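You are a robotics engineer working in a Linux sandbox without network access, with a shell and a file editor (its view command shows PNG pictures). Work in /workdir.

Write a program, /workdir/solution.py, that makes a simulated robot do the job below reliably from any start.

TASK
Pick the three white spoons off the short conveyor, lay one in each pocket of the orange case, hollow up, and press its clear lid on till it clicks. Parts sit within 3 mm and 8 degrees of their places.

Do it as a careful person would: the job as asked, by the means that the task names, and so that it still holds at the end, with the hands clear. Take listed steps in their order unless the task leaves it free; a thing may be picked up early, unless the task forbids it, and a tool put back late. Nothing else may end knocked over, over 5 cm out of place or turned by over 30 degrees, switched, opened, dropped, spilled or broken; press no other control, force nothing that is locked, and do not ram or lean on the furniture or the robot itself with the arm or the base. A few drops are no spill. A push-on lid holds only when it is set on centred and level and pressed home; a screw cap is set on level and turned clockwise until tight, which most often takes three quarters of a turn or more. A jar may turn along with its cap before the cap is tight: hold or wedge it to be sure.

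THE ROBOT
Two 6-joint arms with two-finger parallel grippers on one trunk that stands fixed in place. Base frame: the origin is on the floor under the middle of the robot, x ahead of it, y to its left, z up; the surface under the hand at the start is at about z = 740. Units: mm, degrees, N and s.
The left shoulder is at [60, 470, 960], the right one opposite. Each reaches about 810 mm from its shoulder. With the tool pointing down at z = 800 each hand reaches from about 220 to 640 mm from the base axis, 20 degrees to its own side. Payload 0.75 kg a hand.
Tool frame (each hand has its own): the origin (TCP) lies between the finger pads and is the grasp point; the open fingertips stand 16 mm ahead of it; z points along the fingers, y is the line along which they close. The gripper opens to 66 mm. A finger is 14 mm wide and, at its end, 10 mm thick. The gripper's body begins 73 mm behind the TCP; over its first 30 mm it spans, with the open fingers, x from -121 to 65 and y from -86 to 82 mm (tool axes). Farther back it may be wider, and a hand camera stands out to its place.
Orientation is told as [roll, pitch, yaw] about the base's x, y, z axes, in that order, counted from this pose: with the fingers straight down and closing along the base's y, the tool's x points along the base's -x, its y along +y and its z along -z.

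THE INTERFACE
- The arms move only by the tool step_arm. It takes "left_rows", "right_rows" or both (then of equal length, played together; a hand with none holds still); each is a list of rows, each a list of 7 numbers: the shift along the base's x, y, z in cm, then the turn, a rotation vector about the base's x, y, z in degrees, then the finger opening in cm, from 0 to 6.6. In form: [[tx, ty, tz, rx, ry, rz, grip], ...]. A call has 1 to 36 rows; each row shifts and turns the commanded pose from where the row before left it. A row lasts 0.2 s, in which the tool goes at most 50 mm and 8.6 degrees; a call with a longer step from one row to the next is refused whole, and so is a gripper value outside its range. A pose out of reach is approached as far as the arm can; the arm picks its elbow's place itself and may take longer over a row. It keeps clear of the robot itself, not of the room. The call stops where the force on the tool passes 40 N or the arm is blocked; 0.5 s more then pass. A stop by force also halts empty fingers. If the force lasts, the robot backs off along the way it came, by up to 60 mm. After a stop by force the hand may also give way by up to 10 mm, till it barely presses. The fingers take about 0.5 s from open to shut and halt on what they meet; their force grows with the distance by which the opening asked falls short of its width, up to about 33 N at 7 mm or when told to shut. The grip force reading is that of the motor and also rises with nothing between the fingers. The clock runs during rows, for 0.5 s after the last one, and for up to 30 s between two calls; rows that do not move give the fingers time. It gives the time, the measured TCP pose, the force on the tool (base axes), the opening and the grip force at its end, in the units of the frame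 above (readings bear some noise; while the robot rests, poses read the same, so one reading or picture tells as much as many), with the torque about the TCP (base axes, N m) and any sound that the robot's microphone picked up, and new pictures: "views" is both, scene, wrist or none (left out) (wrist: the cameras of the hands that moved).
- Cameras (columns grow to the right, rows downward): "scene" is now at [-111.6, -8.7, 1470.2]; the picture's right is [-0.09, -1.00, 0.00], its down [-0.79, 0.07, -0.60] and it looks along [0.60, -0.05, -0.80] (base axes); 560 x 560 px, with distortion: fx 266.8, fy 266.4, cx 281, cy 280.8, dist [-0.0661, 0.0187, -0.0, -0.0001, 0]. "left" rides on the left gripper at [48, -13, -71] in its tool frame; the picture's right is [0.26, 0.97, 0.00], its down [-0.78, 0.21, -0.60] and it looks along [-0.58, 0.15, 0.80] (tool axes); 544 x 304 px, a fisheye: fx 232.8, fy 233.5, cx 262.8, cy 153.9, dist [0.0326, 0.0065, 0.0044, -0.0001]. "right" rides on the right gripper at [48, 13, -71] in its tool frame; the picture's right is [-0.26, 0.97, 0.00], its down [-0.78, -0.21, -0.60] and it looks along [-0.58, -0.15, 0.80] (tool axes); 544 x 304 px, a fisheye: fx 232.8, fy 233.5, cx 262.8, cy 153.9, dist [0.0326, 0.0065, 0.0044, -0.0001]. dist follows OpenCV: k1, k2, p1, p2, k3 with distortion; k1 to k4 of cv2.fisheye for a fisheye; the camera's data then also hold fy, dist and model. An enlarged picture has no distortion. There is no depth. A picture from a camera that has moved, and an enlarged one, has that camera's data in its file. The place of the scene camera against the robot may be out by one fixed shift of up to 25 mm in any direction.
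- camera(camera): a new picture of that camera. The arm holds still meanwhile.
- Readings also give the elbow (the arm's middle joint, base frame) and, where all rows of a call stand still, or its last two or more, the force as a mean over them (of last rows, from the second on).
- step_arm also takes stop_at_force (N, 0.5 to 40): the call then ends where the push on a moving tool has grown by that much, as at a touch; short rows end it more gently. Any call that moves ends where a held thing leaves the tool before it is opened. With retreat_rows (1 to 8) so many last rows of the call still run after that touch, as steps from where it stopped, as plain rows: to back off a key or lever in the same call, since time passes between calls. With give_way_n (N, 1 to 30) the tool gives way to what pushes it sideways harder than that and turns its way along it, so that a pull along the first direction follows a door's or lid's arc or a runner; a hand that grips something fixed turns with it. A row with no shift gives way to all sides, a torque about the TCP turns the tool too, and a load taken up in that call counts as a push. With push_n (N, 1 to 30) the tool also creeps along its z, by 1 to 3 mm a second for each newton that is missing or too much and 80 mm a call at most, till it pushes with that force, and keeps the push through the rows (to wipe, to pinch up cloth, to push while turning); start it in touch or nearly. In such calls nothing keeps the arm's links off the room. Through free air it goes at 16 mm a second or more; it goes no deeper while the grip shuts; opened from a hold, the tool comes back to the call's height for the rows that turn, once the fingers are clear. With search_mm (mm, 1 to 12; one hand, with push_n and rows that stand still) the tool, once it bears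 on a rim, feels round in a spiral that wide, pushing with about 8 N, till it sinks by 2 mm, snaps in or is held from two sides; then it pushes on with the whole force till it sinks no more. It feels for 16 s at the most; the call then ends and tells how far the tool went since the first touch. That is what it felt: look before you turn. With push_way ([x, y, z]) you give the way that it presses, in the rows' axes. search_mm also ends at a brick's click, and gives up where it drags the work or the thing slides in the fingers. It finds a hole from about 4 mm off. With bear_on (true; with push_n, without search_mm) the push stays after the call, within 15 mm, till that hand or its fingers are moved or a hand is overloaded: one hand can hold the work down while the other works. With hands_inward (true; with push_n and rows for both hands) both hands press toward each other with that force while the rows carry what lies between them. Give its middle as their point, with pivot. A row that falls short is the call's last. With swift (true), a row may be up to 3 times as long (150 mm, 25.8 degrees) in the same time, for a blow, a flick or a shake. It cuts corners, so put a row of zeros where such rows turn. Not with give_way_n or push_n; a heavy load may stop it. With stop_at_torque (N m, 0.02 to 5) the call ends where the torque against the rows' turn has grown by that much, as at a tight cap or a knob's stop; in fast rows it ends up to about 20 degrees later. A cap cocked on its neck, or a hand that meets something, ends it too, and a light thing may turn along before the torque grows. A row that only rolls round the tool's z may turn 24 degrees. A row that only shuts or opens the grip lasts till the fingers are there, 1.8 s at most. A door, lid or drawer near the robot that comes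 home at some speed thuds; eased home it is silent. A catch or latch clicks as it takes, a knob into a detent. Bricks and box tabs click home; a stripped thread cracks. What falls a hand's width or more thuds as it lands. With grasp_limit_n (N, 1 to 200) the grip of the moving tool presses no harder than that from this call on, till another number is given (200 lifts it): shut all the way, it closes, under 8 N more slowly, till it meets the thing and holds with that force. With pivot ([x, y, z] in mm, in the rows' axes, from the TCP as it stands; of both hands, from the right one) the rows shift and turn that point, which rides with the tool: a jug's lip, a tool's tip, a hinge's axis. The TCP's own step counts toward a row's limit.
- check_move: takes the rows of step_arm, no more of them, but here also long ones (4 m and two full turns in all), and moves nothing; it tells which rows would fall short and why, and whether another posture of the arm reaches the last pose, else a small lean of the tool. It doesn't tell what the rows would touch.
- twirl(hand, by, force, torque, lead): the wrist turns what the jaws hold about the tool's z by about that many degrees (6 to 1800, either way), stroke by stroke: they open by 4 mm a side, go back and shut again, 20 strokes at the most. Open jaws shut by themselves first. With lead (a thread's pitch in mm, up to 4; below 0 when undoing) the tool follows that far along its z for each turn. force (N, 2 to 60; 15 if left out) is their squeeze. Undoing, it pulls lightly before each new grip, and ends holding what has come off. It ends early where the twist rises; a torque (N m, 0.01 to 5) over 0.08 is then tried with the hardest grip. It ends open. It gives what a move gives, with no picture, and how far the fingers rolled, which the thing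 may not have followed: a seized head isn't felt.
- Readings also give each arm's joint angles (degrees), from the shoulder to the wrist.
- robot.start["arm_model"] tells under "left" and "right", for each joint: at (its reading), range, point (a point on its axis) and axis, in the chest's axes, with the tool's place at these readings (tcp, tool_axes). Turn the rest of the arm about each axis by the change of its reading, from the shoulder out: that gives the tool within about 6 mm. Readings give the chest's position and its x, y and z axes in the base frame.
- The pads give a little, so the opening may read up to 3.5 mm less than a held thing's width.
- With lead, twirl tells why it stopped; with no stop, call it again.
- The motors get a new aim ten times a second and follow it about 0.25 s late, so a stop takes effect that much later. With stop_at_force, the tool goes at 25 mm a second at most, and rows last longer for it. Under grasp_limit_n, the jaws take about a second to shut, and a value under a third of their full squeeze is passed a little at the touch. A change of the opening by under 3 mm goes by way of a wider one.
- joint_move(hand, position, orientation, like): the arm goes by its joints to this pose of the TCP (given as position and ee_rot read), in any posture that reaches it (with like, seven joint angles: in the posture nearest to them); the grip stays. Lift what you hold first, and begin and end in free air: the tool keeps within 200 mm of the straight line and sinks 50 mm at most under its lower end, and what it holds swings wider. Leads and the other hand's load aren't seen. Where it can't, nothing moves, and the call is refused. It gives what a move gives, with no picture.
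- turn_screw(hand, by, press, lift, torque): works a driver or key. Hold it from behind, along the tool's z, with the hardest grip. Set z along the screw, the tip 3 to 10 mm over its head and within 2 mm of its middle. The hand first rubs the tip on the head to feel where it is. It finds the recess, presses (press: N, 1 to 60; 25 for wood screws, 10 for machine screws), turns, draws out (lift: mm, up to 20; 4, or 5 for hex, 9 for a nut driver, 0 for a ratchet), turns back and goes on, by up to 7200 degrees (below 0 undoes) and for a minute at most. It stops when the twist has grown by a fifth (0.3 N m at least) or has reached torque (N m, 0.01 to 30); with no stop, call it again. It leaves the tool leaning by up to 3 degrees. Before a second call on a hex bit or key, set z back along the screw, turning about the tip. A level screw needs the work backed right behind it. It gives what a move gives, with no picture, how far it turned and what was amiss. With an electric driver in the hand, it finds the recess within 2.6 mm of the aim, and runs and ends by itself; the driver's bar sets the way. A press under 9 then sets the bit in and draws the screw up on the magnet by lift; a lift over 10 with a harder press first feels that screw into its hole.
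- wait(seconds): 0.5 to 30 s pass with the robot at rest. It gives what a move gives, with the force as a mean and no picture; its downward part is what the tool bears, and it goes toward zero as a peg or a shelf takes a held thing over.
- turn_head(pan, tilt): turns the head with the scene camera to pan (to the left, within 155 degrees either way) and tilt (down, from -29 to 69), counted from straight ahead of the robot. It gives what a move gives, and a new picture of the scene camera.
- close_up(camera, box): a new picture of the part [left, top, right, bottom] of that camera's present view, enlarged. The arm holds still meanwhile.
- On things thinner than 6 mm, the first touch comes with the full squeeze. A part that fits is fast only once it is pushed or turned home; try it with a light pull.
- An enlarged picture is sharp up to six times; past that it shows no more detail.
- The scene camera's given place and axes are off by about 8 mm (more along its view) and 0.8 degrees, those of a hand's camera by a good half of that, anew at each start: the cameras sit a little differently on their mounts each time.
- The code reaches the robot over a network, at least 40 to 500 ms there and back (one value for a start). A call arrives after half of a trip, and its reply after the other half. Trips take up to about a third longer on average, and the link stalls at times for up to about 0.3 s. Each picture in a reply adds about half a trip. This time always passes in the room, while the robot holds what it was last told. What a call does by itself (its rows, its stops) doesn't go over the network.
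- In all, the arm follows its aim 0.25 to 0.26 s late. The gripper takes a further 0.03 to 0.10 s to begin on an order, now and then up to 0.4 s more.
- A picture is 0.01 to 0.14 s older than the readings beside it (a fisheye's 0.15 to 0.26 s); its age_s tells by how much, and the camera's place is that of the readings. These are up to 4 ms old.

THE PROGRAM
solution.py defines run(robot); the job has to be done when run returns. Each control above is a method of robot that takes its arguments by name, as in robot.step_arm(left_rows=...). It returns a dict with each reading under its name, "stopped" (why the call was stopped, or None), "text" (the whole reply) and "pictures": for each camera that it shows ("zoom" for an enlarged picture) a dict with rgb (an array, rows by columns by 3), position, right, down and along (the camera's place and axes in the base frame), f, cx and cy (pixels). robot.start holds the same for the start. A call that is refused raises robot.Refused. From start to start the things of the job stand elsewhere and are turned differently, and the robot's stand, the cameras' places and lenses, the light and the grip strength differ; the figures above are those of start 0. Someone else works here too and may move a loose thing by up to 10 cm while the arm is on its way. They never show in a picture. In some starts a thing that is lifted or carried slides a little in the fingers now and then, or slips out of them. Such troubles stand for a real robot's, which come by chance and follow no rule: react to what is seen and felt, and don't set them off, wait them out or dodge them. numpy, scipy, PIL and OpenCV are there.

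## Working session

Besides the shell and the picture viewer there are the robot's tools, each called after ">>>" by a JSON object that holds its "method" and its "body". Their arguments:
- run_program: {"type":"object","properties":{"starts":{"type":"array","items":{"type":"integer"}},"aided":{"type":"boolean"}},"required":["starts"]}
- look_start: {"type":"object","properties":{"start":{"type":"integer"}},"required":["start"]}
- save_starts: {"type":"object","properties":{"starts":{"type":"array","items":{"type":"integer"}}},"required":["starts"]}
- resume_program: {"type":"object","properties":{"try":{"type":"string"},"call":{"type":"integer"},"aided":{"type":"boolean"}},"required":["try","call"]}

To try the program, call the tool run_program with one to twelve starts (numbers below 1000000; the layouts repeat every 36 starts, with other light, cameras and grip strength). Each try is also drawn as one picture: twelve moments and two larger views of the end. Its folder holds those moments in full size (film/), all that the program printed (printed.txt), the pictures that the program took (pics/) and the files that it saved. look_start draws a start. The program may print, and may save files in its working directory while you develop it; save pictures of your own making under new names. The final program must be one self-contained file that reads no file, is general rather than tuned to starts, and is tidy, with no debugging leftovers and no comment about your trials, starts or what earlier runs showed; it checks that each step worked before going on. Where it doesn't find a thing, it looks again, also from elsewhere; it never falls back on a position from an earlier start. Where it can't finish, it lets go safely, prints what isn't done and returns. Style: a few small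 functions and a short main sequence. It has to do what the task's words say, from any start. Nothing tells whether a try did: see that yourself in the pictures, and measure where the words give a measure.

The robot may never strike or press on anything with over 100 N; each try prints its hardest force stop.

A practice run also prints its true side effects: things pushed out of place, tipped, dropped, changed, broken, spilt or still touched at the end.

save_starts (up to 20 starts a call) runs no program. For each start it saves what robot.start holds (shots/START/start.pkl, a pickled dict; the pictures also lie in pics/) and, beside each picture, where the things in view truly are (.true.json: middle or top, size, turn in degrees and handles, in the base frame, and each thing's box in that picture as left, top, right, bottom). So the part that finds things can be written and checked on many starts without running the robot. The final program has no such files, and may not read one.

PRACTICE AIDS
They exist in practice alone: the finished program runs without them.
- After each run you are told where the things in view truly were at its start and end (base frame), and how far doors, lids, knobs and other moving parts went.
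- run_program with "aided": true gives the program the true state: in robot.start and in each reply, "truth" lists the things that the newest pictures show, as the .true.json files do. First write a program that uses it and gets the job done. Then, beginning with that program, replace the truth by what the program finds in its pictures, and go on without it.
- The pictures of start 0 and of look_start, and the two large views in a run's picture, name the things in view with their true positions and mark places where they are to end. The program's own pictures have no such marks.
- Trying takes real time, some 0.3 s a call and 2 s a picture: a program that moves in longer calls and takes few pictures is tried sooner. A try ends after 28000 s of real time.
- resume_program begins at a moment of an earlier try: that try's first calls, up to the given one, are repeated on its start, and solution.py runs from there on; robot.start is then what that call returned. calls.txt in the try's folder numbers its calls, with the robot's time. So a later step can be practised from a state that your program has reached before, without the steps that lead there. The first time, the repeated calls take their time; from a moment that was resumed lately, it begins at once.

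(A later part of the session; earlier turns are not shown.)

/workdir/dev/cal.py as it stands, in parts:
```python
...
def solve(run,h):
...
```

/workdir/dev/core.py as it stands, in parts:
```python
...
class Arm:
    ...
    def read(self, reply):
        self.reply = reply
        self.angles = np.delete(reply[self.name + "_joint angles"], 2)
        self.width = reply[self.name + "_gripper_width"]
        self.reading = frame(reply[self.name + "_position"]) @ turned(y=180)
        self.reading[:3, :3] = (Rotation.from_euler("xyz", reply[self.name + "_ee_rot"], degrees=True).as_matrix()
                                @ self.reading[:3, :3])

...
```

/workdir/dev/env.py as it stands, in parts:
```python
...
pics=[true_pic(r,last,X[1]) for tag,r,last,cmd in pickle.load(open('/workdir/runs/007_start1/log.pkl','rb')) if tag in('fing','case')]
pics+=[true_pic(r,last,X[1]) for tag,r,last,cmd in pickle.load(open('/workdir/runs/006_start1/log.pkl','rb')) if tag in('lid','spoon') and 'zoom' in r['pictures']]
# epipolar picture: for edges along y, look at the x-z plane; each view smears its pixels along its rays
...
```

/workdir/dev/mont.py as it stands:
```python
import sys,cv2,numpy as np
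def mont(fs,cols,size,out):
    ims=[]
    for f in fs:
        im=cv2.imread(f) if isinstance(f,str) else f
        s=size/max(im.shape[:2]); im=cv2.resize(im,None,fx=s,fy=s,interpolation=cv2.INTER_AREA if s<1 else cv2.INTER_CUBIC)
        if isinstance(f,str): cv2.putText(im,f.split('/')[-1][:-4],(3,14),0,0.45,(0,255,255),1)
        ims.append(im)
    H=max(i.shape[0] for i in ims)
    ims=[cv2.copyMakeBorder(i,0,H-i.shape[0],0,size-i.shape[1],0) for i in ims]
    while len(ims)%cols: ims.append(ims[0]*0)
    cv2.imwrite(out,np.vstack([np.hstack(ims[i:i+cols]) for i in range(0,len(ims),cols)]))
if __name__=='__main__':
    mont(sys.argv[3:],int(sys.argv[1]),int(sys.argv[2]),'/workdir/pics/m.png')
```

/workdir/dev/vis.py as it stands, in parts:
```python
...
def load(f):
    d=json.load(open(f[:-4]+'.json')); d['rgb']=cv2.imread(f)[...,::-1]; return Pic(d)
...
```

>>> {"method": "run_program", "body": {"starts": [1], "aided": true}}

```text
start 1: the program ran to its end; ended at 267 s after 169 calls; force stops 0; side effects: sample case lid is still touched; picture: runs/018_start1/film.png
truly, at the start (base frame, mm): spoon case middle [325.0, 54.0, 750.0], turned 75.0 degrees; long spoon middle [504.0, 137.0, 814.0], turned -62.0 degrees; long spoon middle [481.0, -85.0, 814.0], turned 162.0 degrees; long spoon middle [519.0, -179.0, 814.0], turned 132.0 degrees; case lid middle [341.0, -258.0, 757.0], turned 95.0 degrees; long scorched spoon middle [500.0, -300.0, 814.0], turned -160.0 degrees; long scorched spoon middle [505.0, -5.0, 814.0], turned 38.0 degrees
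truly, at the end (base frame, mm): spoon case middle [310.0, 14.0, 750.0], turned 70.0 degrees; long spoon middle [504.0, 137.0, 814.0], turned -62.0 degrees; long spoon middle [481.0, -85.0, 814.0], turned 162.0 degrees; long spoon middle [519.0, -179.0, 814.0], turned 132.0 degrees; case lid middle [306.0, 12.0, 790.0], turned 70.0 degrees; long scorched spoon middle [505.0, -5.0, 814.0], turned 38.0 degrees; long scorched spoon middle [500.0, -300.0, 814.0], turned -160.0 degrees; door lever middle [672.0, 562.0, 1021.0], turned to -0.0 degrees (shut 0.0, open 40.0)
truly, parts that move: door lever turns from 0 (shut) to 40 (open) degrees: -0 at the start, -0 to -0 on the way, -0 at the end
lost
(0, 0, 0) (1, 1) [ 2.8  4.9 14.  -1. ] 3 F-0.4 | [ 1.6  5.6  8.  -1. ] 3 F0.4 | [-0.3  1.   5.   0. ] 3 F-3.7 | [ 0.3 -1.   1.   1. ] 0 F-4.1 | case moved [ 1. -6. -1.]
(2, 0, 0) (-1, -1) [-1.8 -4.7 15.  -0. ] 4 F-3.6 | [-2.7 -4.9 11.  -1. ] 4 F-1.1 | [ 0.3 -1.   3.  -1. ] 3 F2.0 | [ 1.   0.3  1.  -0. ] 0 F2.9 | case moved [-1.  7. -1.]
(0, 2, 0) (1, -1) [ 6.  -2.4 16.  -1. ] 3 F-4.0 | [ 4.  -2.9  6.  -1. ] 3 F-3.0 | [ 0.  0.  5. -0.] 3 F-3.5 | [-0.3  1.   1.  -0. ] 1 F-4.0 | case moved [-6. -4. -1.]
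(-2, -2, 0) (-1, 1) [-8.2  2.6 14.  -1. ] 4 F0.2 | [-6.3  3.2  7.  -1. ] 4 F1.4 | [-0.  0.  6. -0.] 4 F1.2 | [ 0.3 -1.   1.  -0. ] 1 F2.9 | case moved [7. 1. 0.]
(2, -2, 1) (1, 1) [ 5.4  2.8 15.  -0. ] 4 F0.0 | [5.1 3.8 8.  1. ] 4 F0.3 | [0.6 1.3 6.  1. ] 4 F-5.4 | [ 0.3 -1.   1.  -0. ] 1 F-1.8 | case moved [ 3. -6.  0.]
(0, 0, 1.5) (-1, -1) [-4.1 -3.4 16.   1. ] 4 F-4.2 | [-4.8 -4.7  8.   1. ] 4 F0.3 | [-0.3 -2.2  6.  -0. ] 3 F2.1 | [0. 0. 1. 1.] 0 F4.8 | case moved [-1.  5.  0.]
(-2, 2, -1) (1, -1) [-0.1 -3.2 11.  -2. ] 4 F-1.6 | [ 0.9 -2.9  4.  -1. ] 3 F2.2 | [ 0.3 -1.   4.  -1. ] 3 F-2.0 | [-0.3  1.   0.  -1. ] 0 F0.9 | case moved [-6. -7. -1.]
(0, 0, -1.5) (-1, 1) [-6.6  4.2 13.  -2. ] 4 F-5.1 | [-5.   5.7  6.  -2. ] 4 F2.3 | [-1.   2.8  4.  -1. ] 3 F2.1 | [0.9 0.3 0.  0. ] 0 F4.2 | case moved [ 6.  3. -2.]
(2, 2, 0) (1, 1) [ 3.   6.4 12.   0. ] 4 F0.1 | [ 5.2  6.2  6.  -1. ] 4 F-1.9 | [-0.2  6.3  6.   0. ] 4 F-2.2 | [-0.4  4.1  5.   0. ] 1 F3.1 | case moved [ 0. -3.  0.]
(1, -1, 1) (-1, -1) [-5.6 -5.2 14.   0. ] 3 F0.8 | [-5.2 -6.2  6.   0. ] 3 F2.5 | [ 0.1 -3.2  3.   1. ] 3 F3.3 | [0.9 0.3 0.  0. ] 0 F5.4 | case moved [-1.  4.  0.]
(-1, -1, -1) (1, -1) [ 0.7 -5.1 12.  -2. ] 4 F0.7 | [ 1. -6.  5. -2.] 4 F1.7 | [ 1.  -2.8  5.  -1. ] 4 F-2.7 | [-0.6 -1.3  5.  -1. ] 1 F3.0 | case moved [-7. -5. -1.]
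(-2, 0, 1) (-1, 1) [-9.3  5.1 13.   0. ] 3 F0.8 | [-8.   4.5  6.   0. ] 3 F4.3 | [-2.6  4.4  6.   1. ] 3 F5.0 | [1.2 2.6 4.  1. ] 3 F9.8 | case moved [ 4.  3. -1.]
```

```bash
cd /workdir; python3 - <<'EOF'
import json,glob,numpy as np
for s in range(36):
    names={}
    for f in glob.glob(f'shots/{s}/pics/*.true.json'):
        for t in json.load(open(f))['things']: names.setdefault(t['name'],set()).add(tuple(t.get('centre',t.get('top',[]))))
    sp=sorted([c for k in names if 'long' in k for c in names[k]],key=lambda c:c[1])
    print(s,'spx',[int(c[0]) for c in sp],'y',int(sp[0][1]),int(sp[-1][1]),{k:list(v) for k,v in names.items() if 'long' not in k and 'case' not in k})
EOF
python3 dev/mont.py 6 300 shots/{2,3,4,5,6,7,8,9,10,11,12,13}/pics/000_scene.png && echo ok
```

```text
0 spx [550, 525, 550, 555, 556] y -200 189 {}
1 spx [500, 519, 481, 505, 504] y -300 137 {}
2 spx [542, 536, 555, 505] y -93 223 {}
3 spx [550, 554, 544, 555, 532] y -100 363 {}
4 spx [450, 403, 436, 455, 426] y -250 172 {}
5 spx [550, 556, 548, 555, 555] y -250 189 {}
6 spx [500, 506, 485, 505, 479] y -200 258 {}
7 spx [500, 500, 505, 505, 500] y -300 72 {}
8 spx [500, 510, 494, 505, 524] y -150 260 {}
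9 spx [484, 502, 505, 469] y -12 338 {}
10 spx [500, 510, 490, 505, 504] y -200 257 {}
11 spx [500, 484, 454, 505, 472] y -200 222 {}
12 spx [500, 500, 487, 505, 498] y -250 156 {}
13 spx [550, 542, 556, 555, 547] y -250 138 {}
14 spx [500, 493, 537, 505, 514] y -200 183 {}
15 spx [500, 508, 487, 505, 482] y -200 186 {}
16 spx [500, 522, 512, 505, 503] y -250 139 {}
17 spx [525, 556, 555, 579] y -69 283 {'wipe tray': [(430.0, -1045.0, 757.0)]}
18 spx [550, 556, 545, 555, 541] y -250 143 {}
19 spx [500, 491, 486, 505, 512] y -200 189 {}
20 spx [500, 482, 495, 505, 501] y -200 220 {}
21 spx [550, 542, 547, 555, 542] y -250 193 {}
22 spx [450, 452, 447, 455, 436] y -200 198 {}
23 spx [500, 501, 545, 505, 497] y -100 314 {}
24 spx [550, 543, 527, 555, 556] y -200 227 {}
25 spx [500, 502, 489, 505, 473] y -200 246 {}
26 spx [500, 483, 487, 505, 489] y -200 185 {'door lever': [(672.0, 662.0, 1021.0)]}
27 spx [500, 482, 532, 505, 490] y -150 234 {}
28 spx [500, 497, 497, 505, 462] y -200 232 {}
29 spx [500, 466, 486, 505, 486] y -100 332 {}
30 spx [550, 518, 525, 555, 600] y -200 211 {}
31 spx [500, 497, 503, 505, 520] y -200 205 {'door lever': [(672.0, 661.0, 1021.0)]}
32 spx [500, 496, 502, 505, 501] y -150 242 {}
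33 spx [545, 552, 555, 539] y -208 163 {}
34 spx [550, 540, 570, 555, 531] y -150 287 {}
35 spx [550, 550, 536, 555, 568] y -250 163 {}
ok
```

View /workdir/pics/m.png

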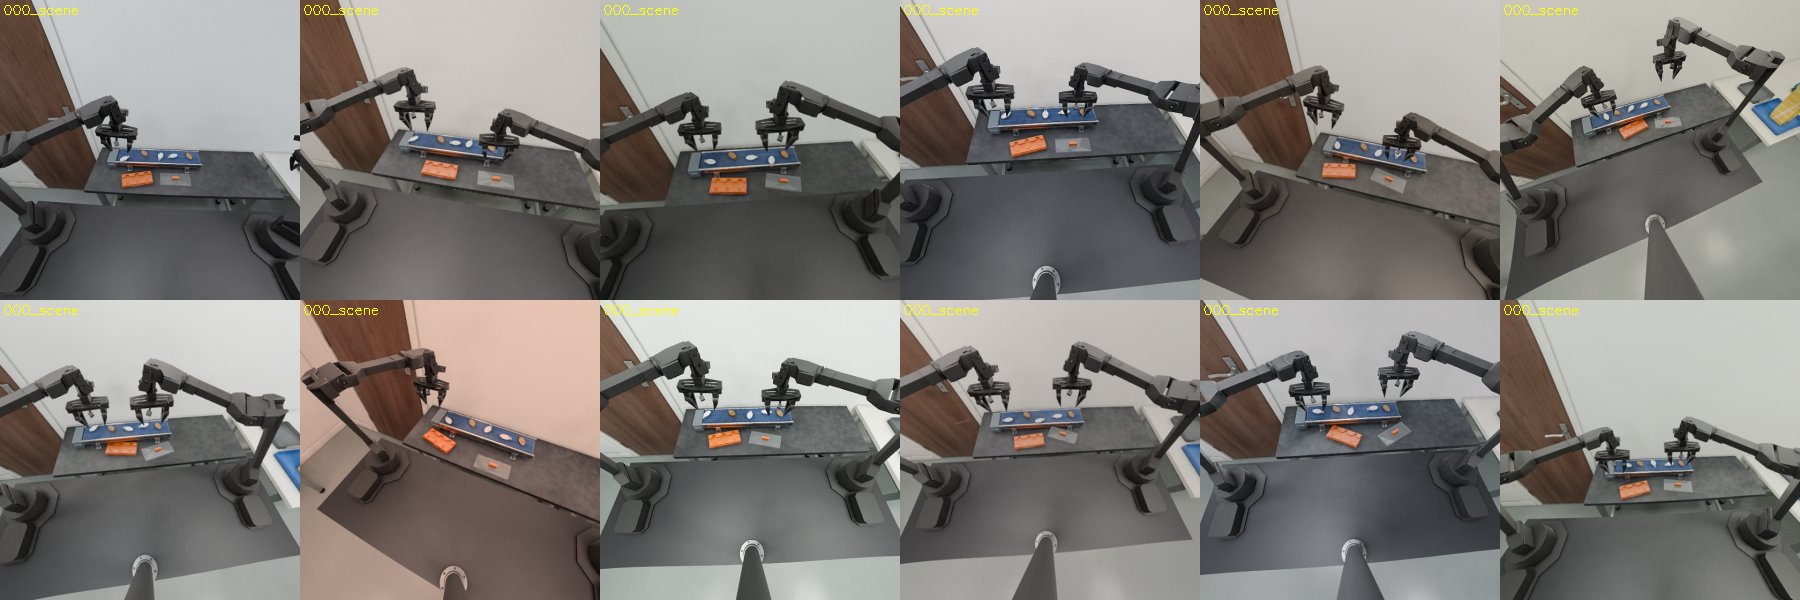

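```bash
cd /workdir/dev; cp core.py core_old.py; cat > geo.py <<'EOF'
"""Lay the three white spoons from the conveyor in the orange case and press its lid on.

Lengths are in mm, angles in degrees, poses are 4 x 4 matrices in the base frame. A thing's own frame has its
origin under its middle and x along its length (toward the tip, for a spoon).
"""
from collections import namedtuple
from itertools import product

import cv2
import numpy as np
from numpy.linalg import inv, norm
from scipy.ndimage import map_coordinates
from scipy.optimize import least_squares
from scipy.spatial.transform import Rotation

TABLE, BELT, TRAVEL = 740, 810, 850
POCKET_FLOOR, INSERT_TOP, LID_SEAT = 13, 21, 15
SHOULDER = np.array([60, 470, 960])
JOINT_LOW = np.array([-165, -90, 30, -150, 15, -165])
JOINT_HIGH = np.array([165, 67, 165, 150, 118, 165])
BACKLASH = np.array([.2, .62, .14, 0, .04, .14])


class Setback(Exception):
    """A step did not work out."""


# ---------------------------------------------------------------- poses

def frame(place=(0, 0, 0), turn=(0, 0, 0)):
    pose = np.eye(4)
    pose[:3, :3] = cv2.Rodrigues(np.radians(np.array(turn, float)))[0]
    pose[:3, 3] = place
    return pose


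def turned(x=0, y=0, z=0):
    return frame(turn=(x, y, z))


def raised(pose, height):
    return frame((0, 0, height)) @ pose


def apply(pose, points):
    return np.asarray(points) @ pose[..., :3, :3].swapaxes(-1, -2) + pose[..., None, :3, 3]


def nudge(pose, step):
    """The pose shifted by step[:3] and turned about its own origin by step[3:], in the base's axes."""
    moved = turned(*step[3:]) @ pose
    moved[:3, 3] = pose[:3, 3] + step[:3]
    return moved


def gap(start, end):
    """The nudge that takes one pose to another."""
    turn = Rotation.from_matrix(end[:3, :3] @ start[:3, :3].T).as_rotvec(degrees=True)
    return np.r_[end[:3, 3] - start[:3, 3], turn]


def yaw_of(pose):
    return np.degrees(np.arctan2(pose[1, 0], pose[0, 0]))


def lying(pose, height):
    return frame((*pose[:2, 3], height), (0, 0, yaw_of(pose)))


def forward(joints, side):
    pan, lift, bend, roll, pitch, spin = joints
    return (frame(SHOULDER * (1, side, 1), (0, 0, -side * pan)) @ turned(y=lift)
            @ frame((60, 0, 300), (0, bend - 90, 0)) @ frame((300, 0, 0), (-side * roll, 0, 0))
            @ turned(y=pitch) @ turned(x=-side * spin) @ frame((199.5, 0, 0), (0, 90, 0)))


def inverse(tool, side):
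    """Joint angles for one tool pose or for a stack of them."""
    x, y, z = np.moveaxis(tool[..., :3, 3] - 199.5 * tool[..., :3, 2] - SHOULDER * (1, side, 1), -1, 0)
    upper, slant, span = np.hypot(60, 300), np.arctan2(60, 300), np.sqrt(x * x + y * y + z * z)
    pan = np.arctan2(y, x)
    lift = np.arccos(z / span) - np.arccos(np.clip((60 ** 2 + span ** 2) / (2 * upper * span), -1, 1))
    bend = np.arccos(np.clip((span ** 2 - upper ** 2 - 300 ** 2) / (600 * upper), -1, 1))
    sin, cos = np.sin(lift + bend), np.cos(lift + bend)
    forearm = [(sin * np.cos(pan), sin * np.sin(pan), cos), (-np.sin(pan), np.cos(pan), 0 * pan),
               (-cos * np.cos(pan), -cos * np.sin(pan), sin)]
    a, b, c = (np.einsum("i...,...ij->j...", np.array(axis), tool[..., :3, :3]) for axis in forearm)
    return np.degrees(np.stack([-side * pan, lift - slant, bend + slant, -side * np.arctan2(b[2], -c[2]),
                                np.arccos(np.clip(a[2], -1, 1)), -side * np.arctan2(a[1], -a[0])], -1))


EOF
cat > see.py <<'EOF'
# ---------------------------------------------------------------- what the things look like

def warmth(rgb):
    return (rgb[..., 0] - rgb[..., 2]) / (rgb[..., 0] + 40)


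def box(half_length, half_width, low, high, y=0):
    return np.array(list(product((-half_length, half_length), (y - half_width, y + half_width), (low, high))))


def rounded_box(half_length, half_width, low, high, radius):
    core = box(half_length - radius, half_width - radius, low + radius, high - radius)
    ways = np.array([way for way in product((-1, 0, 1), repeat=3) if any(way)])
    return (core[:, None] + radius * ways / norm(ways, axis=1)[:, None]).reshape(-1, 3)


def insert_face(notch, edge):
    """Top outline of one of the case's two blocks, each with three half pockets."""
    notch, mouth = [(-x, y) for x, y in notch] + notch[::-1], notch[0][1]
    corners = [(-92, edge), (-92, mouth), *((x + k, y) for k in (-60, 0, 60) for x, y in notch), (92, mouth), (92, edge)]
    return np.c_[corners, np.full(len(corners), INSERT_TOP)]


def spoon_solids():
    t = np.radians(np.arange(0, 360, 15))
    rim = np.c_[6.3 + 27.7 * np.cos(t), 17 * np.sin(t) * (1 - .1 * np.cos(t)), 8 + 0 * t]
    stub = np.array([(-14, 10.2, 8), (-34, 6.1, 8), (-34, 3.8, 0), (-14, 6.6, 1)])
    return [np.r_[rim, rim * (1, .97, .9)], np.r_[stub, stub * (1, -1, 1)]]


def fingers(width, length=47):
    tip = np.array([(7.9, 0, 17.3), (-2.1, 0, 17.3), (7.9, 1.7, 17.3), (-2.1, 1.7, 17.3)])
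    root = np.array([(17.1, 4.6, -30), (-19.2, 4.6, -30), (17.1, 22.9, -30), (-19.2, 16.8, -30)])
    finger = np.r_[tip, tip + (root - tip) * length / 47.3] + (0, width / 2, 0)
    return Shape([finger, finger * (1, -1, 1)], lambda rgb: np.clip(2.2 - rgb.max(2) / 70, 0, 1))


# Convex solids give the silhouette, tint is high on the thing, faces are outlined by shadow inside it.
Shape = namedtuple("Shape", "solids tint faces", defaults=[()])
SPOON = Shape(spoon_solids(), lambda rgb: np.sqrt(rgb.min(2) / 255))
HANDLE = Shape([rounded_box(22, 8, 12, 34, 2.8)], lambda rgb: np.clip(2 * warmth(rgb), 0, 1))
LID = Shape([box(95.5, 45.5, 0, 14)], None)
CASE = Shape([box(96.3, 46.3, 2.5, 13), box(92, 12.4, 13, 21, 29.6), box(92, 13.75, 13, 21, -28.25)],
             lambda rgb: np.clip((warmth(rgb) - .04) / .235, 0, 1),
             [insert_face([(16.2, 17.2), (13.05, 26), (8.6, 32), (3.9, 35.5)], 42),
              insert_face([(13.9, -14.5), (9.55, -25), (7.25, -35.4)], -42)])
POCKETS = np.array([frame((x, 0, POCKET_FLOOR), (0, 0, 90)) for x in (-60, 0, 60)])


# ---------------------------------------------------------------- finding them in pictures

class Picture(namedtuple("Picture", "rgb clear pose focal centre")):
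    """A pinhole picture; clear is 1 where nothing stands in the way."""

    def pixels(self, points):
        seen = apply(inv(self.pose), points)
        return self.centre + self.focal * seen[:, :2] / np.maximum(seen[:, 2:], 1)

    def point(self, pixel, height):
        way = self.pose[:3, :3] @ (*(pixel - self.centre), self.focal)
        return self.pose[:3, 3] + way * (height - self.pose[2, 3]) / way[2]

    def outline(self, solid, pose):
        return solid[cv2.convexHull(self.pixels(apply(pose, solid)).astype(np.float32), returnPoints=False)[:, 0]]

    def mask(self, shape, pose):
        mask = np.zeros(self.clear.shape, np.float32)
        for solid in shape.solids:
            corners = np.clip(self.pixels(apply(pose, self.outline(solid, pose))), -2e4, 2e4)
            cv2.fillConvexPoly(mask, np.round(corners * 16).astype(np.int32), 1, shift=4)
        return mask

    def without(self, shape, pose, margin=4):
        hidden = cv2.dilate(self.mask(shape, pose), np.ones((2 * margin + 1,) * 2))
        return self._replace(clear=self.clear * (1 - hidden))

    def overhead(self, middle, reach, cell):
        """The view turned straight down, at `cell` mm a pixel in the level of `middle`."""
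        size = 2 * (np.ones(2) * reach / cell).astype(int) + 1
        top = Picture(None, None, frame(self.pose[:3, 3], (180, 0, 0)), (self.pose[2, 3] - middle[2]) / cell, 0)
        top = top._replace(centre=size // 2 - top.pixels([middle])[0])
        source, target = (np.c_[p.focal * np.eye(3, 2), (*p.centre, 1)] @ p.pose[:3, :3].T for p in (self, top))
        layers = cv2.GaussianBlur(np.dstack([self.rgb, self.clear]), (0, 0), max(.4 * self.focal / top.focal, .3))
        layers = cv2.warpPerspective(layers, target @ inv(source), tuple(size))
        return top._replace(rgb=layers[..., :3], clear=np.float32(layers[..., 3] > .99))


def camera_pose(data):
    axes = np.array([data["right"], data["down"], data["along"]]).T
    return frame(data["position"], Rotation.from_matrix(axes).as_rotvec(degrees=True))


def white_balance(rgb):
    """Channel gains that make the room, which is mostly grey and white, neutral."""
    lit = rgb[(rgb.min(2) > 60) & (rgb.max(2) < 245)].astype(np.float32)
    return 1 / np.median(lit / lit.mean(1, keepdims=True), axis=0)


def close_up(robot, camera, middle, half, gains):
    size = np.array(robot.start["pictures"][camera]["rgb"].shape[1::-1])
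    half = min(half, size.min() / 2 - 1)
    middle = np.clip(middle, half, size - half)
    data = robot.close_up(camera=camera, box=[int(v) for v in (*middle - half, *middle + half)])["pictures"]["zoom"]
    rgb = np.float32(data["rgb"] * gains)
    return Picture(rgb, np.ones_like(rgb[..., 0]), camera_pose(data), data["f"], np.array([data["cx"], data["cy"]]))


def sample(image, pixels, order=1, outside=np.nan):
    return map_coordinates(image, [pixels[..., 1], pixels[..., 0]], order=order, cval=outside)


def edge_points(picture, polygon, pose):
    """Points along a closed polygon and their outward normals in the picture."""
    corners = picture.pixels(apply(pose, polygon))
    sides = np.roll(corners, -1, 0) - corners
    lengths = norm(sides, axis=1)
    side = np.searchsorted(np.cumsum(lengths), along := np.arange(.01, lengths.sum(), max(5, lengths.sum() / 400)))
    rest = ((np.cumsum(lengths)[side] - along) / lengths[side])[:, None]
    normals = sides[side, ::-1] * (1, -1) / lengths[side, None]
    winding = np.sign(np.sum(corners[:, 0] * sides[:, 1] - corners[:, 1] * sides[:, 0]))
    return polygon[side] * rest + np.roll(polygon, -1, 0)[side] * (1 - rest), normals * winding


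def nearest_fall(image, pixels, normals, reach):
    """How far along each normal the image falls most steeply, and how steeply."""
    steps = np.arange(-reach - 1, reach + 1.01, .5)
    values = sample(image, pixels[:, None] + steps[None, :, None] * normals[:, None])
    falls = np.nan_to_num(values[:, :-2] - values[:, 2:])
    best = 1 + np.argmax(falls[:, 1:-1] * (1 - .3 * (steps[2:-2] / reach) ** 2), 1)
    before, peak, after = (falls[np.arange(len(best)), best + k] for k in (-1, 0, 1))
    return steps[best + 1] + np.clip((after - before) / np.maximum(2 * peak - before - after, 1e-6), -1, 1) / 4, peak


def visible_edges(picture, shape, pose, images, reach):
    """The shape's edge points in plain view, their normals, the pixels that match them and the match's strength."""
    mask, found = picture.mask(shape, pose), []
    polygons = [(picture.outline(solid, pose), 0) for solid in shape.solids] + [(face, 1) for face in shape.faces]
    for polygon, inner in polygons:
        points, normals = edge_points(picture, polygon, pose)
        pixels = picture.pixels(apply(pose, points))
        keep = (sample(mask, pixels + 2 * normals, 0, -1) == inner) & (sample(picture.clear, pixels, 0, 0) > 0)
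        points, normals, pixels = points[keep], normals[keep], pixels[keep]
        shifts, falls = nearest_fall(images[inner], pixels, normals, reach)
        found.append((points, normals, pixels + shifts[:, None] * normals, np.clip((falls - .006) / .02, 0, 1)))
    return map(np.concatenate, zip(*found))


def fit(picture, shape, guess, doubt, reaches=(12, 8, 5, 3, 3)):
    """The pose near `guess` that puts the shape's edges on the picture's, and the share of them that agree."""
    images = [cv2.GaussianBlur(image, (0, 0), 1) for image in (shape.tint(picture.rgb), picture.rgb[..., 2] / 255)]
    pose, prior = guess, np.diag(4 / np.square(doubt))
    for reach in reaches:
        points, normals, targets, strength = visible_edges(picture, shape, pose, images, reach)
        if len(points) < 15:
            return guess, 0

        def misses(trial):
            return ((targets - picture.pixels(apply(trial, points))) * normals).sum(1)

        for narrowing in (2, 3, 4, 5):
            miss = misses(pose)
            slopes = np.array([miss - misses(nudge(pose, step)) for step in np.eye(6) / 100]) * 100
            weighted = slopes * strength / (1 + (miss * narrowing / reach) ** 2) ** 2
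            pose = nudge(pose, np.linalg.solve(weighted @ slopes.T + prior, weighted @ miss + prior @ gap(pose, guess)))
    return pose, np.mean(strength * (abs(miss) < 1.3))


def matches(picture, shape, middle, reach, yaws):
    """Level poses round `middle` where the shape stands out from what is around it, the best first."""
    radius = norm(np.concatenate(shape.solids), axis=1).max() + 14
    cell = radius / 32
    top = picture.overhead(middle, np.add(reach, radius), cell)
    patch = picture.overhead(middle, radius, cell)
    tint = shape.tint(top.rgb)
    layers, scores = np.dstack([top.clear, top.clear * tint, top.clear * tint ** 2]), []
    for yaw in yaws:
        inside = patch.mask(shape, frame(middle, (0, 0, yaw)))
        around = cv2.dilate(inside, np.ones((7, 7))) - inside
        sums = np.array([cv2.filter2D(layers, -1, part / part.sum()) for part in (inside, around)])
        share, mean, square = sums[..., 0], *(sums[..., k] / np.maximum(sums[..., 0], .01) for k in (1, 2))
        contrast = mean[0] - mean[1]
        noise = np.maximum(square - mean ** 2, 0).sum(0) * 2 + .01
        scores.append(contrast / np.sqrt(contrast ** 2 + noise) * np.clip(share.min(0) / .6, 0, 1))
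    best, which = np.max(scores, 0), np.argmax(scores, 0)
    best[:32] = best[-32:] = best[:, :32] = best[:, -32:] = 0
    while best.max() > .35:
        row, column = np.unravel_index(best.argmax(), best.shape)
        yield frame(top.point(np.array([column, row]), middle[2]), (0, 0, yaws[which[row, column]])), best.max()
        cv2.circle(best, (int(column), int(row)), 14, 0, -1)


def locate(picture, shape, middle, reach, doubt, yaws=range(0, 360, 10)):
    """The pose of the one such thing within reach of `middle`, or None."""
    guesses = [pose for (pose, _), _ in zip(matches(picture, shape, middle, reach, yaws), range(2))]
    fits = [fit(picture, shape, guess @ turned(z=yaw), doubt) for guess in guesses for yaw in (0, 180)]
    pose, score = max(fits, key=lambda result: result[1], default=(None, 0))
    return pose if score > .45 else None


EOF
cat > arm.py <<'EOF'
# ---------------------------------------------------------------- the arms

class Arm:
    """One arm. Poses are where the tool truly is: the readings corrected by the joints' offsets."""

    def __init__(self, robot, name):
        self.robot, self.name, self.side = robot, name, 1 if name == "left" else -1
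        self.offsets, self.slack, self.opening = np.zeros(6), np.zeros(6), 66
        self.read(robot.start)
        self.given_mount = self.mount = inv(self.reading) @ camera_pose(robot.start["pictures"][name])
        self.gains = np.ones(3)
        self.home = frame((330, 500 * self.side, 1000), (0, 180, 0))

    def read(self, reply):
        self.reply, self.width = reply, reply[self.name + "_gripper_width"]
        self.joints = np.delete(reply[self.name + "_joint angles"], 2)
        turn = Rotation.from_euler("xyz", reply[self.name + "_ee_rot"], degrees=True).as_rotvec(degrees=True)
        self.reading = frame(reply[self.name + "_position"], turn) @ turned(y=180)

    def correction(self, joints, offsets):
        return forward(joints + offsets, self.side) @ inv(forward(joints, self.side))

    @property
    def pose(self):
        return self.correction(self.joints, self.offsets) @ self.reading

    def play(self, steps, **options):
        rows = [[*map(float, step / np.array([10, 10, 10, 1, 1, 1])), self.opening / 10] for step in steps]
        for first in range(0, len(rows), 36):
            self.read(self.robot.step_arm(**{self.name + "_rows": rows[first:first + 36]}, **options))
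            if self.reply["stopped"]:
                self.slack = np.zeros(6)
                raise Setback(self.reply["stopped"])

    def follow(self, poses):
        """Go through the poses, the first being the present one, and take up the joints' backlash on the way."""
        path = inverse(np.array(poses), self.side) - self.offsets
        aim, steps = forward(path[0] + self.slack, self.side), []
        for before, joints in zip(path, path[1:]):
            self.slack = np.where(abs(joints - before) > .03, np.sign(joints - before) * BACKLASH, self.slack)
            step = gap(aim, aim := forward(joints + self.slack, self.side))
            parts = int(max(norm(step[:3]) / 32, norm(step[3:]) / 7.5)) + 1
            steps += [step / parts] * parts
        self.play(steps + [np.zeros(6)])

    def move(self, goal, stride=12):
        """A straight move."""
        start = self.pose
        way = gap(start, goal)
        count = int(max(norm(way[:3]) / stride, norm(way[3:]) / 4)) + 1
        self.follow([nudge(start, way * part) for part in np.linspace(0, 1, count + 1)])

    def settle(self, goal, within=(.8, .8, 1, .7, .7, .6), tries=8):
        """Move to the goal and correct until the readings agree with it."""
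        for _ in range(tries):
            way = gap(self.pose, goal)
            if (abs(way) < within).all():
                return
            self.move(nudge(self.pose, way * np.where(abs(way) < 3, .85, 1)))

    def travel(self, goal):
        """Rise clear of everything on the table, then swing over to the goal by the joints."""
        if self.pose[2, 3] < TRAVEL + 5:
            self.move(raised(self.pose, TRAVEL + 17 - self.pose[2, 3]))
        start, end = inverse(self.pose, self.side), inverse(goal, self.side)
        count = int(abs(end - start).max() / 6) + 2
        poses = np.array([forward(joints, self.side) for joints in np.linspace(start, end, count)])
        poses[:, 2, 3] = np.linspace(poses[0, 2, 3], poses[-1, 2, 3], count)
        self.follow(poses)

    def park(self):
        self.opening = 66
        if norm(gap(self.pose, self.home)) > 40:
            self.travel(self.home)

    def grip(self, opening, **options):
        self.opening = opening
        self.play(np.zeros((2, 6)), **options)

    def look(self, half=150):
        picture = close_up(self.robot, self.name, np.array([263, 154]), half, self.gains)
        tool = self.correction(self.joints, self.offsets) @ picture.pose @ inv(self.given_mount)
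        return picture._replace(pose=tool @ self.mount).without(fingers(self.width, 72), tool, 5)


EOF
cat > /tmp/t1.py <<'EOF'
import sys; sys.path.insert(0,'/workdir/dev')
exec(open('/workdir/dev/geo.py').read()+open('/workdir/dev/see.py').read()+open('/workdir/dev/arm.py').read())
import pickle,time
from mont import mont
np.set_printoptions(suppress=True,precision=2,linewidth=200)
def draw(p,items,k=1.5):
    im=np.clip(p.rgb[...,::-1]*(.5+.5*p.clear[...,None])+[40,0,0]*(1-p.clear[...,None]),0,255).astype(np.uint8); im=cv2.resize(im,None,fx=k,fy=k,interpolation=cv2.INTER_CUBIC)
    for sh,T in items:
        if T is None: continue
        for V in [p.outline(s,T) for s in sh.solids]+list(sh.faces): cv2.polylines(im,[np.round(np.clip((p.pixels(apply(T,V))+.5)*k-.5,-2e4,2e4)*16).astype(np.int32)],True,(0,255,0),1,cv2.LINE_AA,4)
    return im
def mk(d,g=1): 
    rgb=np.float32(d['rgb']*g); return Picture(rgb,np.ones_like(rgb[...,0]),camera_pose(d),d['f'],np.array([d['cx'],d['cy']]))
def rd(last,h): return frame(last[h+'_position'],Rotation.from_euler('xyz',last[h+'_ee_rot'],degrees=True).as_rotvec(degrees=True))@turned(y=180)
if __name__=='__main__':
  out=[]
  for s in(1,19,15):
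    for tag,r,last,cmd in pickle.load(open(f'/workdir/runs/007_start{s}/log.pkl','rb')):
        if tag.startswith('fing') and 'zoom' in r['pictures']:
            d=r['pictures']['zoom']; h=min(('left','right'),key=lambda h:norm(np.subtract(d['position'],last[h+'_position']))); w=last[h+'_gripper_width']
            g=white_balance(d['rgb']); p=mk(d,g); p=p._replace(pose=inv(rd(last,h))@p.pose); t=time.time()
            fs=[fit(p,fingers(w),frame(p.pose[:3,2]*k),(6,6,6,.6,.6,.6),(24,16,10,6,3,3)) for k in(-12,0,12)]
            T,sc=max(fs,key=lambda f:f[1]); print(s,h,w,g,[round(f[1],2) for f in fs],gap(p.pose,inv(T)@p.pose),round(time.time()-t,2))
            if w>60: out.append(draw(p.without(fingers(w,72),T,5),[(fingers(w),T)]))
  mont(out[:6],3,450,'/workdir/pics/m.png')
EOF
cp /tmp/t1.py t1.py; OMP_NUM_THREADS=1 python3 t1.py
```

```text
1 left 66.0 [1.04 0.99 0.97] [np.float32(0.55), np.float32(0.72), np.float32(0.71)] [ 0.55 -1.82 -3.86  0.14  0.26 -0.3 ] 0.31
1 right 66.1 [1.02 1.   0.98] [np.float32(0.8), np.float32(0.81), np.float32(0.45)] [-1.39 -4.69  7.6  -0.32 -0.08  0.29] 0.3
19 left 65.7 [0.98 1.   1.02] [np.float32(0.82), np.float32(0.82), np.float32(0.46)] [-5.43  3.7   7.29 -0.06  0.13 -0.32] 0.31
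19 right 66.2 [1. 1. 1.] [np.float32(0.38), np.float32(0.72), np.float32(0.71)] [ 2.71  0.21 -0.88  0.02 -0.16  1.38] 0.3
15 left 65.8 [0.99 1.   1.01] [np.float32(0.73), np.float32(0.73), np.float32(0.72)] [-1.92 -0.06  6.3   0.02  0.19  1.35] 0.31
15 right 65.8 [1. 1. 1.] [np.float32(0.75), np.float32(0.77), np.float32(0.56)] [-1.02  1.53  3.37 -0.02  0.17  0.19] 0.3
```

View /workdir/pics/m.png

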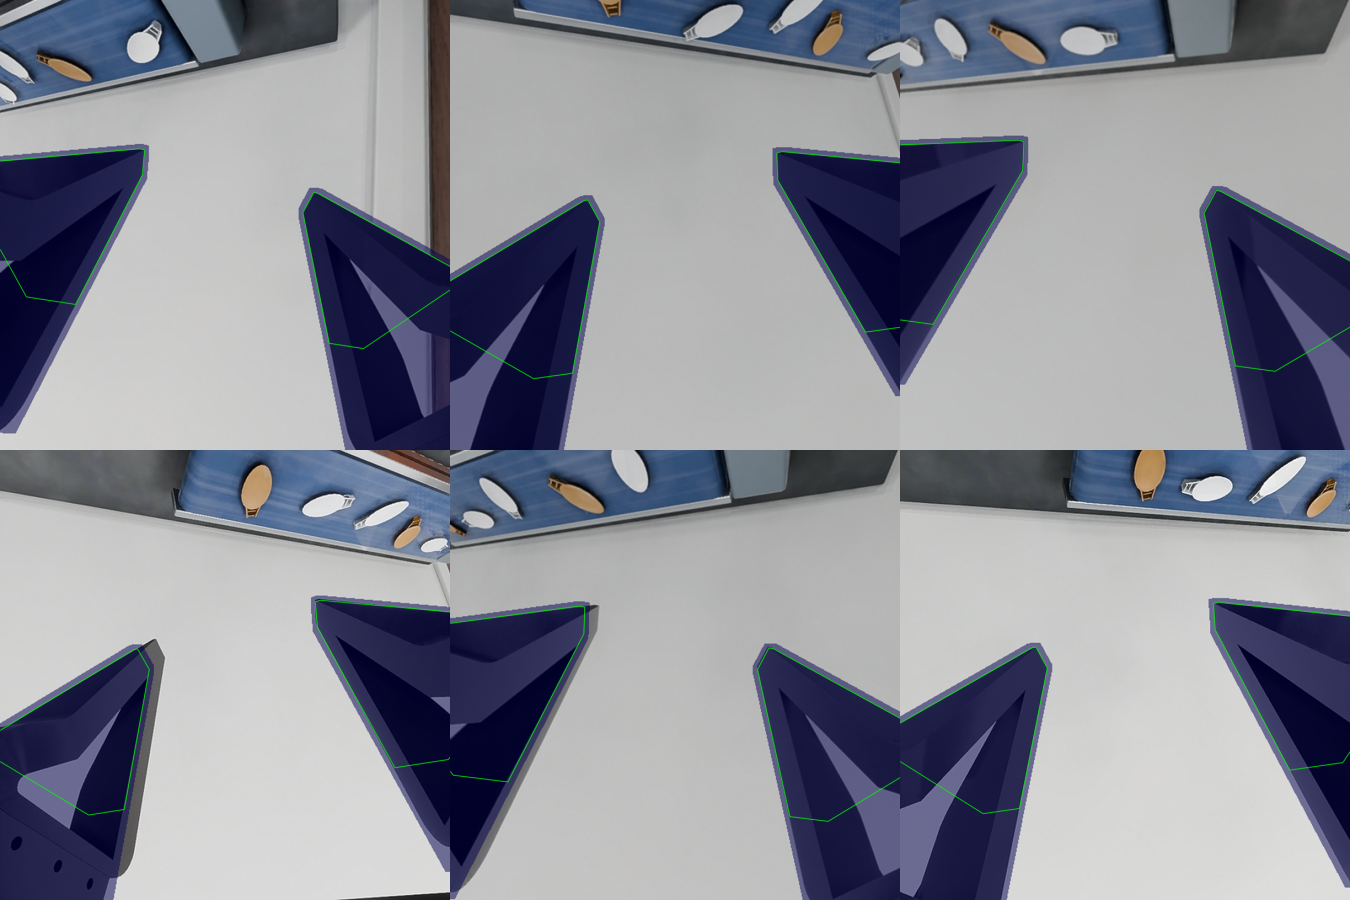

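```bash
cd /workdir/dev; python3 - <<'EOF'
s=open('see.py').read()
s=s.replace('''    return Shape([finger, finger * (1, -1, 1)], lambda rgb: np.clip(2.2 - rgb.max(2) / 70, 0, 1))
''','''    return Shape([finger, finger * (1, -1, 1)], silhouette)
''')
s=s.replace('''def box(half''','''def silhouette(rgb):
    """1 on what is dark before the wall, holes in it included."""
    _, labels = cv2.connectedComponents(np.uint8(rgb.max(2) > 110))
    wall = np.uint8(labels == 1 + np.bincount(labels.ravel(), minlength=2)[1:].argmax())
    return np.clip(2.2 - rgb.max(2) * cv2.dilate(wall, np.ones((7, 7))) / 70, 0, 1)


def box(half''',1)
open('see.py','w').write(s)
EOF
OMP_NUM_THREADS=1 python3 t1.py
cat > t2.py <<'EOF'
from t1 import *
# calibration with the mount from the fingers
for s,(cx,cy,cyaw) in((1,(325,54,75)),(19,(None,)*3),(15,(None,)*3)):
    L=pickle.load(open(f'/workdir/runs/007_start{s}/log.pkl','rb')); M={}
    for tag,r,last,cmd in L:
        if tag.startswith('fing') and 'zoom' in r['pictures']:
            d=r['pictures']['zoom']; h=min(('left','right'),key=lambda h:norm(np.subtract(d['position'],last[h+'_position']))); w=last[h+'_gripper_width']
            p=mk(d,white_balance(d['rgb'])); p=p._replace(pose=inv(rd(last,h))@p.pose)
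            T,sc=max([fit(p,fingers(w),frame(p.pose[:3,2]*k),(6,6,6,.6,.6,.6),(24,16,10,6,3,3)) for k in(-12,0,12)],key=lambda f:f[1]); M[h]=inv(T)
    D=[d for d in pickle.load(open(f'/workdir/runs/007_start{s}/D.pkl','rb')) if d['sc']>.7]
    def err(x,d,mf):
        k=d['h']=='right'; side=1-2*k; q=d['q']
        V=forward(q+x[6*k:6*k+6],side)@inv(forward(q,side))@d['H']@frame(x[15+6*k:18+6*k]*mf,x[18+6*k:21+6*k]*mf)@M[d['h']]@inv(d['H'])@d['V']
        return gap(nudge(d['T'],[x[12],x[13],0,0,0,x[14]]),V)
    def solve(D,mf):
        return least_squares(lambda x:np.r_[np.ravel([err(x,d,mf)/[1,1,1,.3,.3,.3] for d in D]),x[:12]/np.tile([2,.3,.3,3,3,3],2),x[15:]/np.tile([.5,.5,.5,.3,.3,.3],2)],np.zeros(27)).x
    for mf in(0,1):
        x=solve(D,mf); E=np.array([err(x,d,mf) for d in D]); print(s,mf,x,'rms',E.std(0))
    rng=np.random.default_rng(0)
    for n in(3,4,6):
        R=[]
        for it in range(4):
            sub=[d for h in M for d in rng.choice([d for d in D if d['h']==h],n,replace=False)]
            y=solve(sub,0); z=y.copy(); z[12:15]=0; R.append([err(z,d,0) for d in D])
        print('  n',n,np.sqrt(np.square(R).mean((0,1))))
EOF
OMP_NUM_THREADS=1 python3 t2.py
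```

```text
1 left 66.0 [1.04 0.99 0.97] [np.float32(0.71), np.float32(0.71), np.float32(0.7)] [ 0.55 -1.87 -3.79  0.12  0.24 -0.32] 0.24
1 right 66.1 [1.02 1.   0.98] [np.float32(0.81), np.float32(0.81), np.float32(0.79)] [-1.39 -4.68  7.61 -0.31 -0.08  0.3 ] 0.24
19 left 65.7 [0.98 1.   1.02] [np.float32(0.82), np.float32(0.82), np.float32(0.54)] [-5.43  3.72  7.29 -0.05  0.13 -0.32] 0.27
19 right 66.2 [1. 1. 1.] [np.float32(0.71), np.float32(0.7), np.float32(0.71)] [  7.39  -3.26 -13.15   0.21  -0.18   0.08] 0.24
15 left 65.8 [0.99 1.   1.01] [np.float32(0.57), np.float32(0.72), np.float32(0.72)] [-0.21 -3.99 -0.44 -0.01  0.3   0.28] 0.24
15 right 65.8 [1. 1. 1.] [np.float32(0.75), np.float32(0.77), np.float32(0.77)] [-1.02  1.53  3.4  -0.02  0.17  0.19] 0.24
1 0 [ 1.27  0.31 -0.18 -4.88 -1.39  0.69 -0.5  -0.22 -0.37  1.78 -1.74 -4.27  6.94  2.6   0.16  0.    0.    0.    0.    0.    0.    0.    0.    0.    0.    0.    0.  ] rms [0.81 0.82 0.63 0.2  0.34 0.11]
1 1 [ 1.31  0.27 -0.1  -4.89 -1.38  0.46 -0.39 -0.15 -0.32  1.75 -1.91 -3.83  6.33  2.96 -0.12 -0.34  0.19 -0.15 -0.09 -0.06 -0.    0.3   0.89 -0.85 -0.17 -0.11 -0.04] rms [0.42 0.49 0.49 0.15 0.33 0.09]
  n 3 [5.67 2.88 0.79 0.2  0.37 0.16]
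  n 4 [6.32 2.74 0.73 0.27 0.34 0.35]
  n 6 [6.55 2.75 0.72 0.23 0.34 0.19]
19 0 [ 0.04 -0.27 -0.11 -1.07  1.59  1.25 -1.17 -0.14  0.14  1.38  2.78 -4.96 -2.21 -0.3  -0.38  0.    0.    0.    0.    0.    0.    0.    0.    0.    0.    0.    0.  ] rms [0.72 0.87 0.58 0.35 0.43 0.17]
19 1 [ 0.1  -0.16 -0.13 -1.07  1.58  1.15 -1.1  -0.14  0.23  1.29  2.72 -4.64 -2.64 -0.37 -0.55  0.04 -0.28 -0.92 -0.09  0.02 -0.01 -0.42  0.39 -0.5  -0.07 -0.17 -0.05] rms [0.46 0.64 0.5  0.3  0.43 0.16]
  n 3 [2.82 1.4  0.66 0.39 0.49 0.39]
  n 4 [2.72 1.95 0.83 0.38 0.5  0.5 ]
  n 6 [2.38 1.23 0.71 0.35 0.45 0.47]
15 0 [ 0.7  -0.48  0.01 -0.67 -0.64 -1.08 -0.53 -0.48  0.52  1.18 -0.21  0.97  0.46 -0.32 -0.85  0.    0.    0.    0.    0.    0.    0.    0.    0.    0.    0.    0.  ] rms [1.17 1.07 0.57 0.24 0.36 0.13]
15 1 [ 0.67 -0.3  -0.07 -0.66 -0.73 -0.96 -0.57 -0.27  0.34  1.23 -0.21  0.61  1.04 -0.37 -0.63  0.9   0.59 -1.12  0.16  0.02  0.01  0.67 -1.3  -1.03  0.03  0.    0.  ] rms [0.52 0.53 0.5  0.2  0.35 0.1 ]
  n 3 [1.97 2.09 0.76 0.28 0.41 0.68]
  n 4 [2.65 1.47 0.68 0.24 0.44 1.  ]
  n 6 [1.7  1.3  0.62 0.24 0.38 0.86]
```

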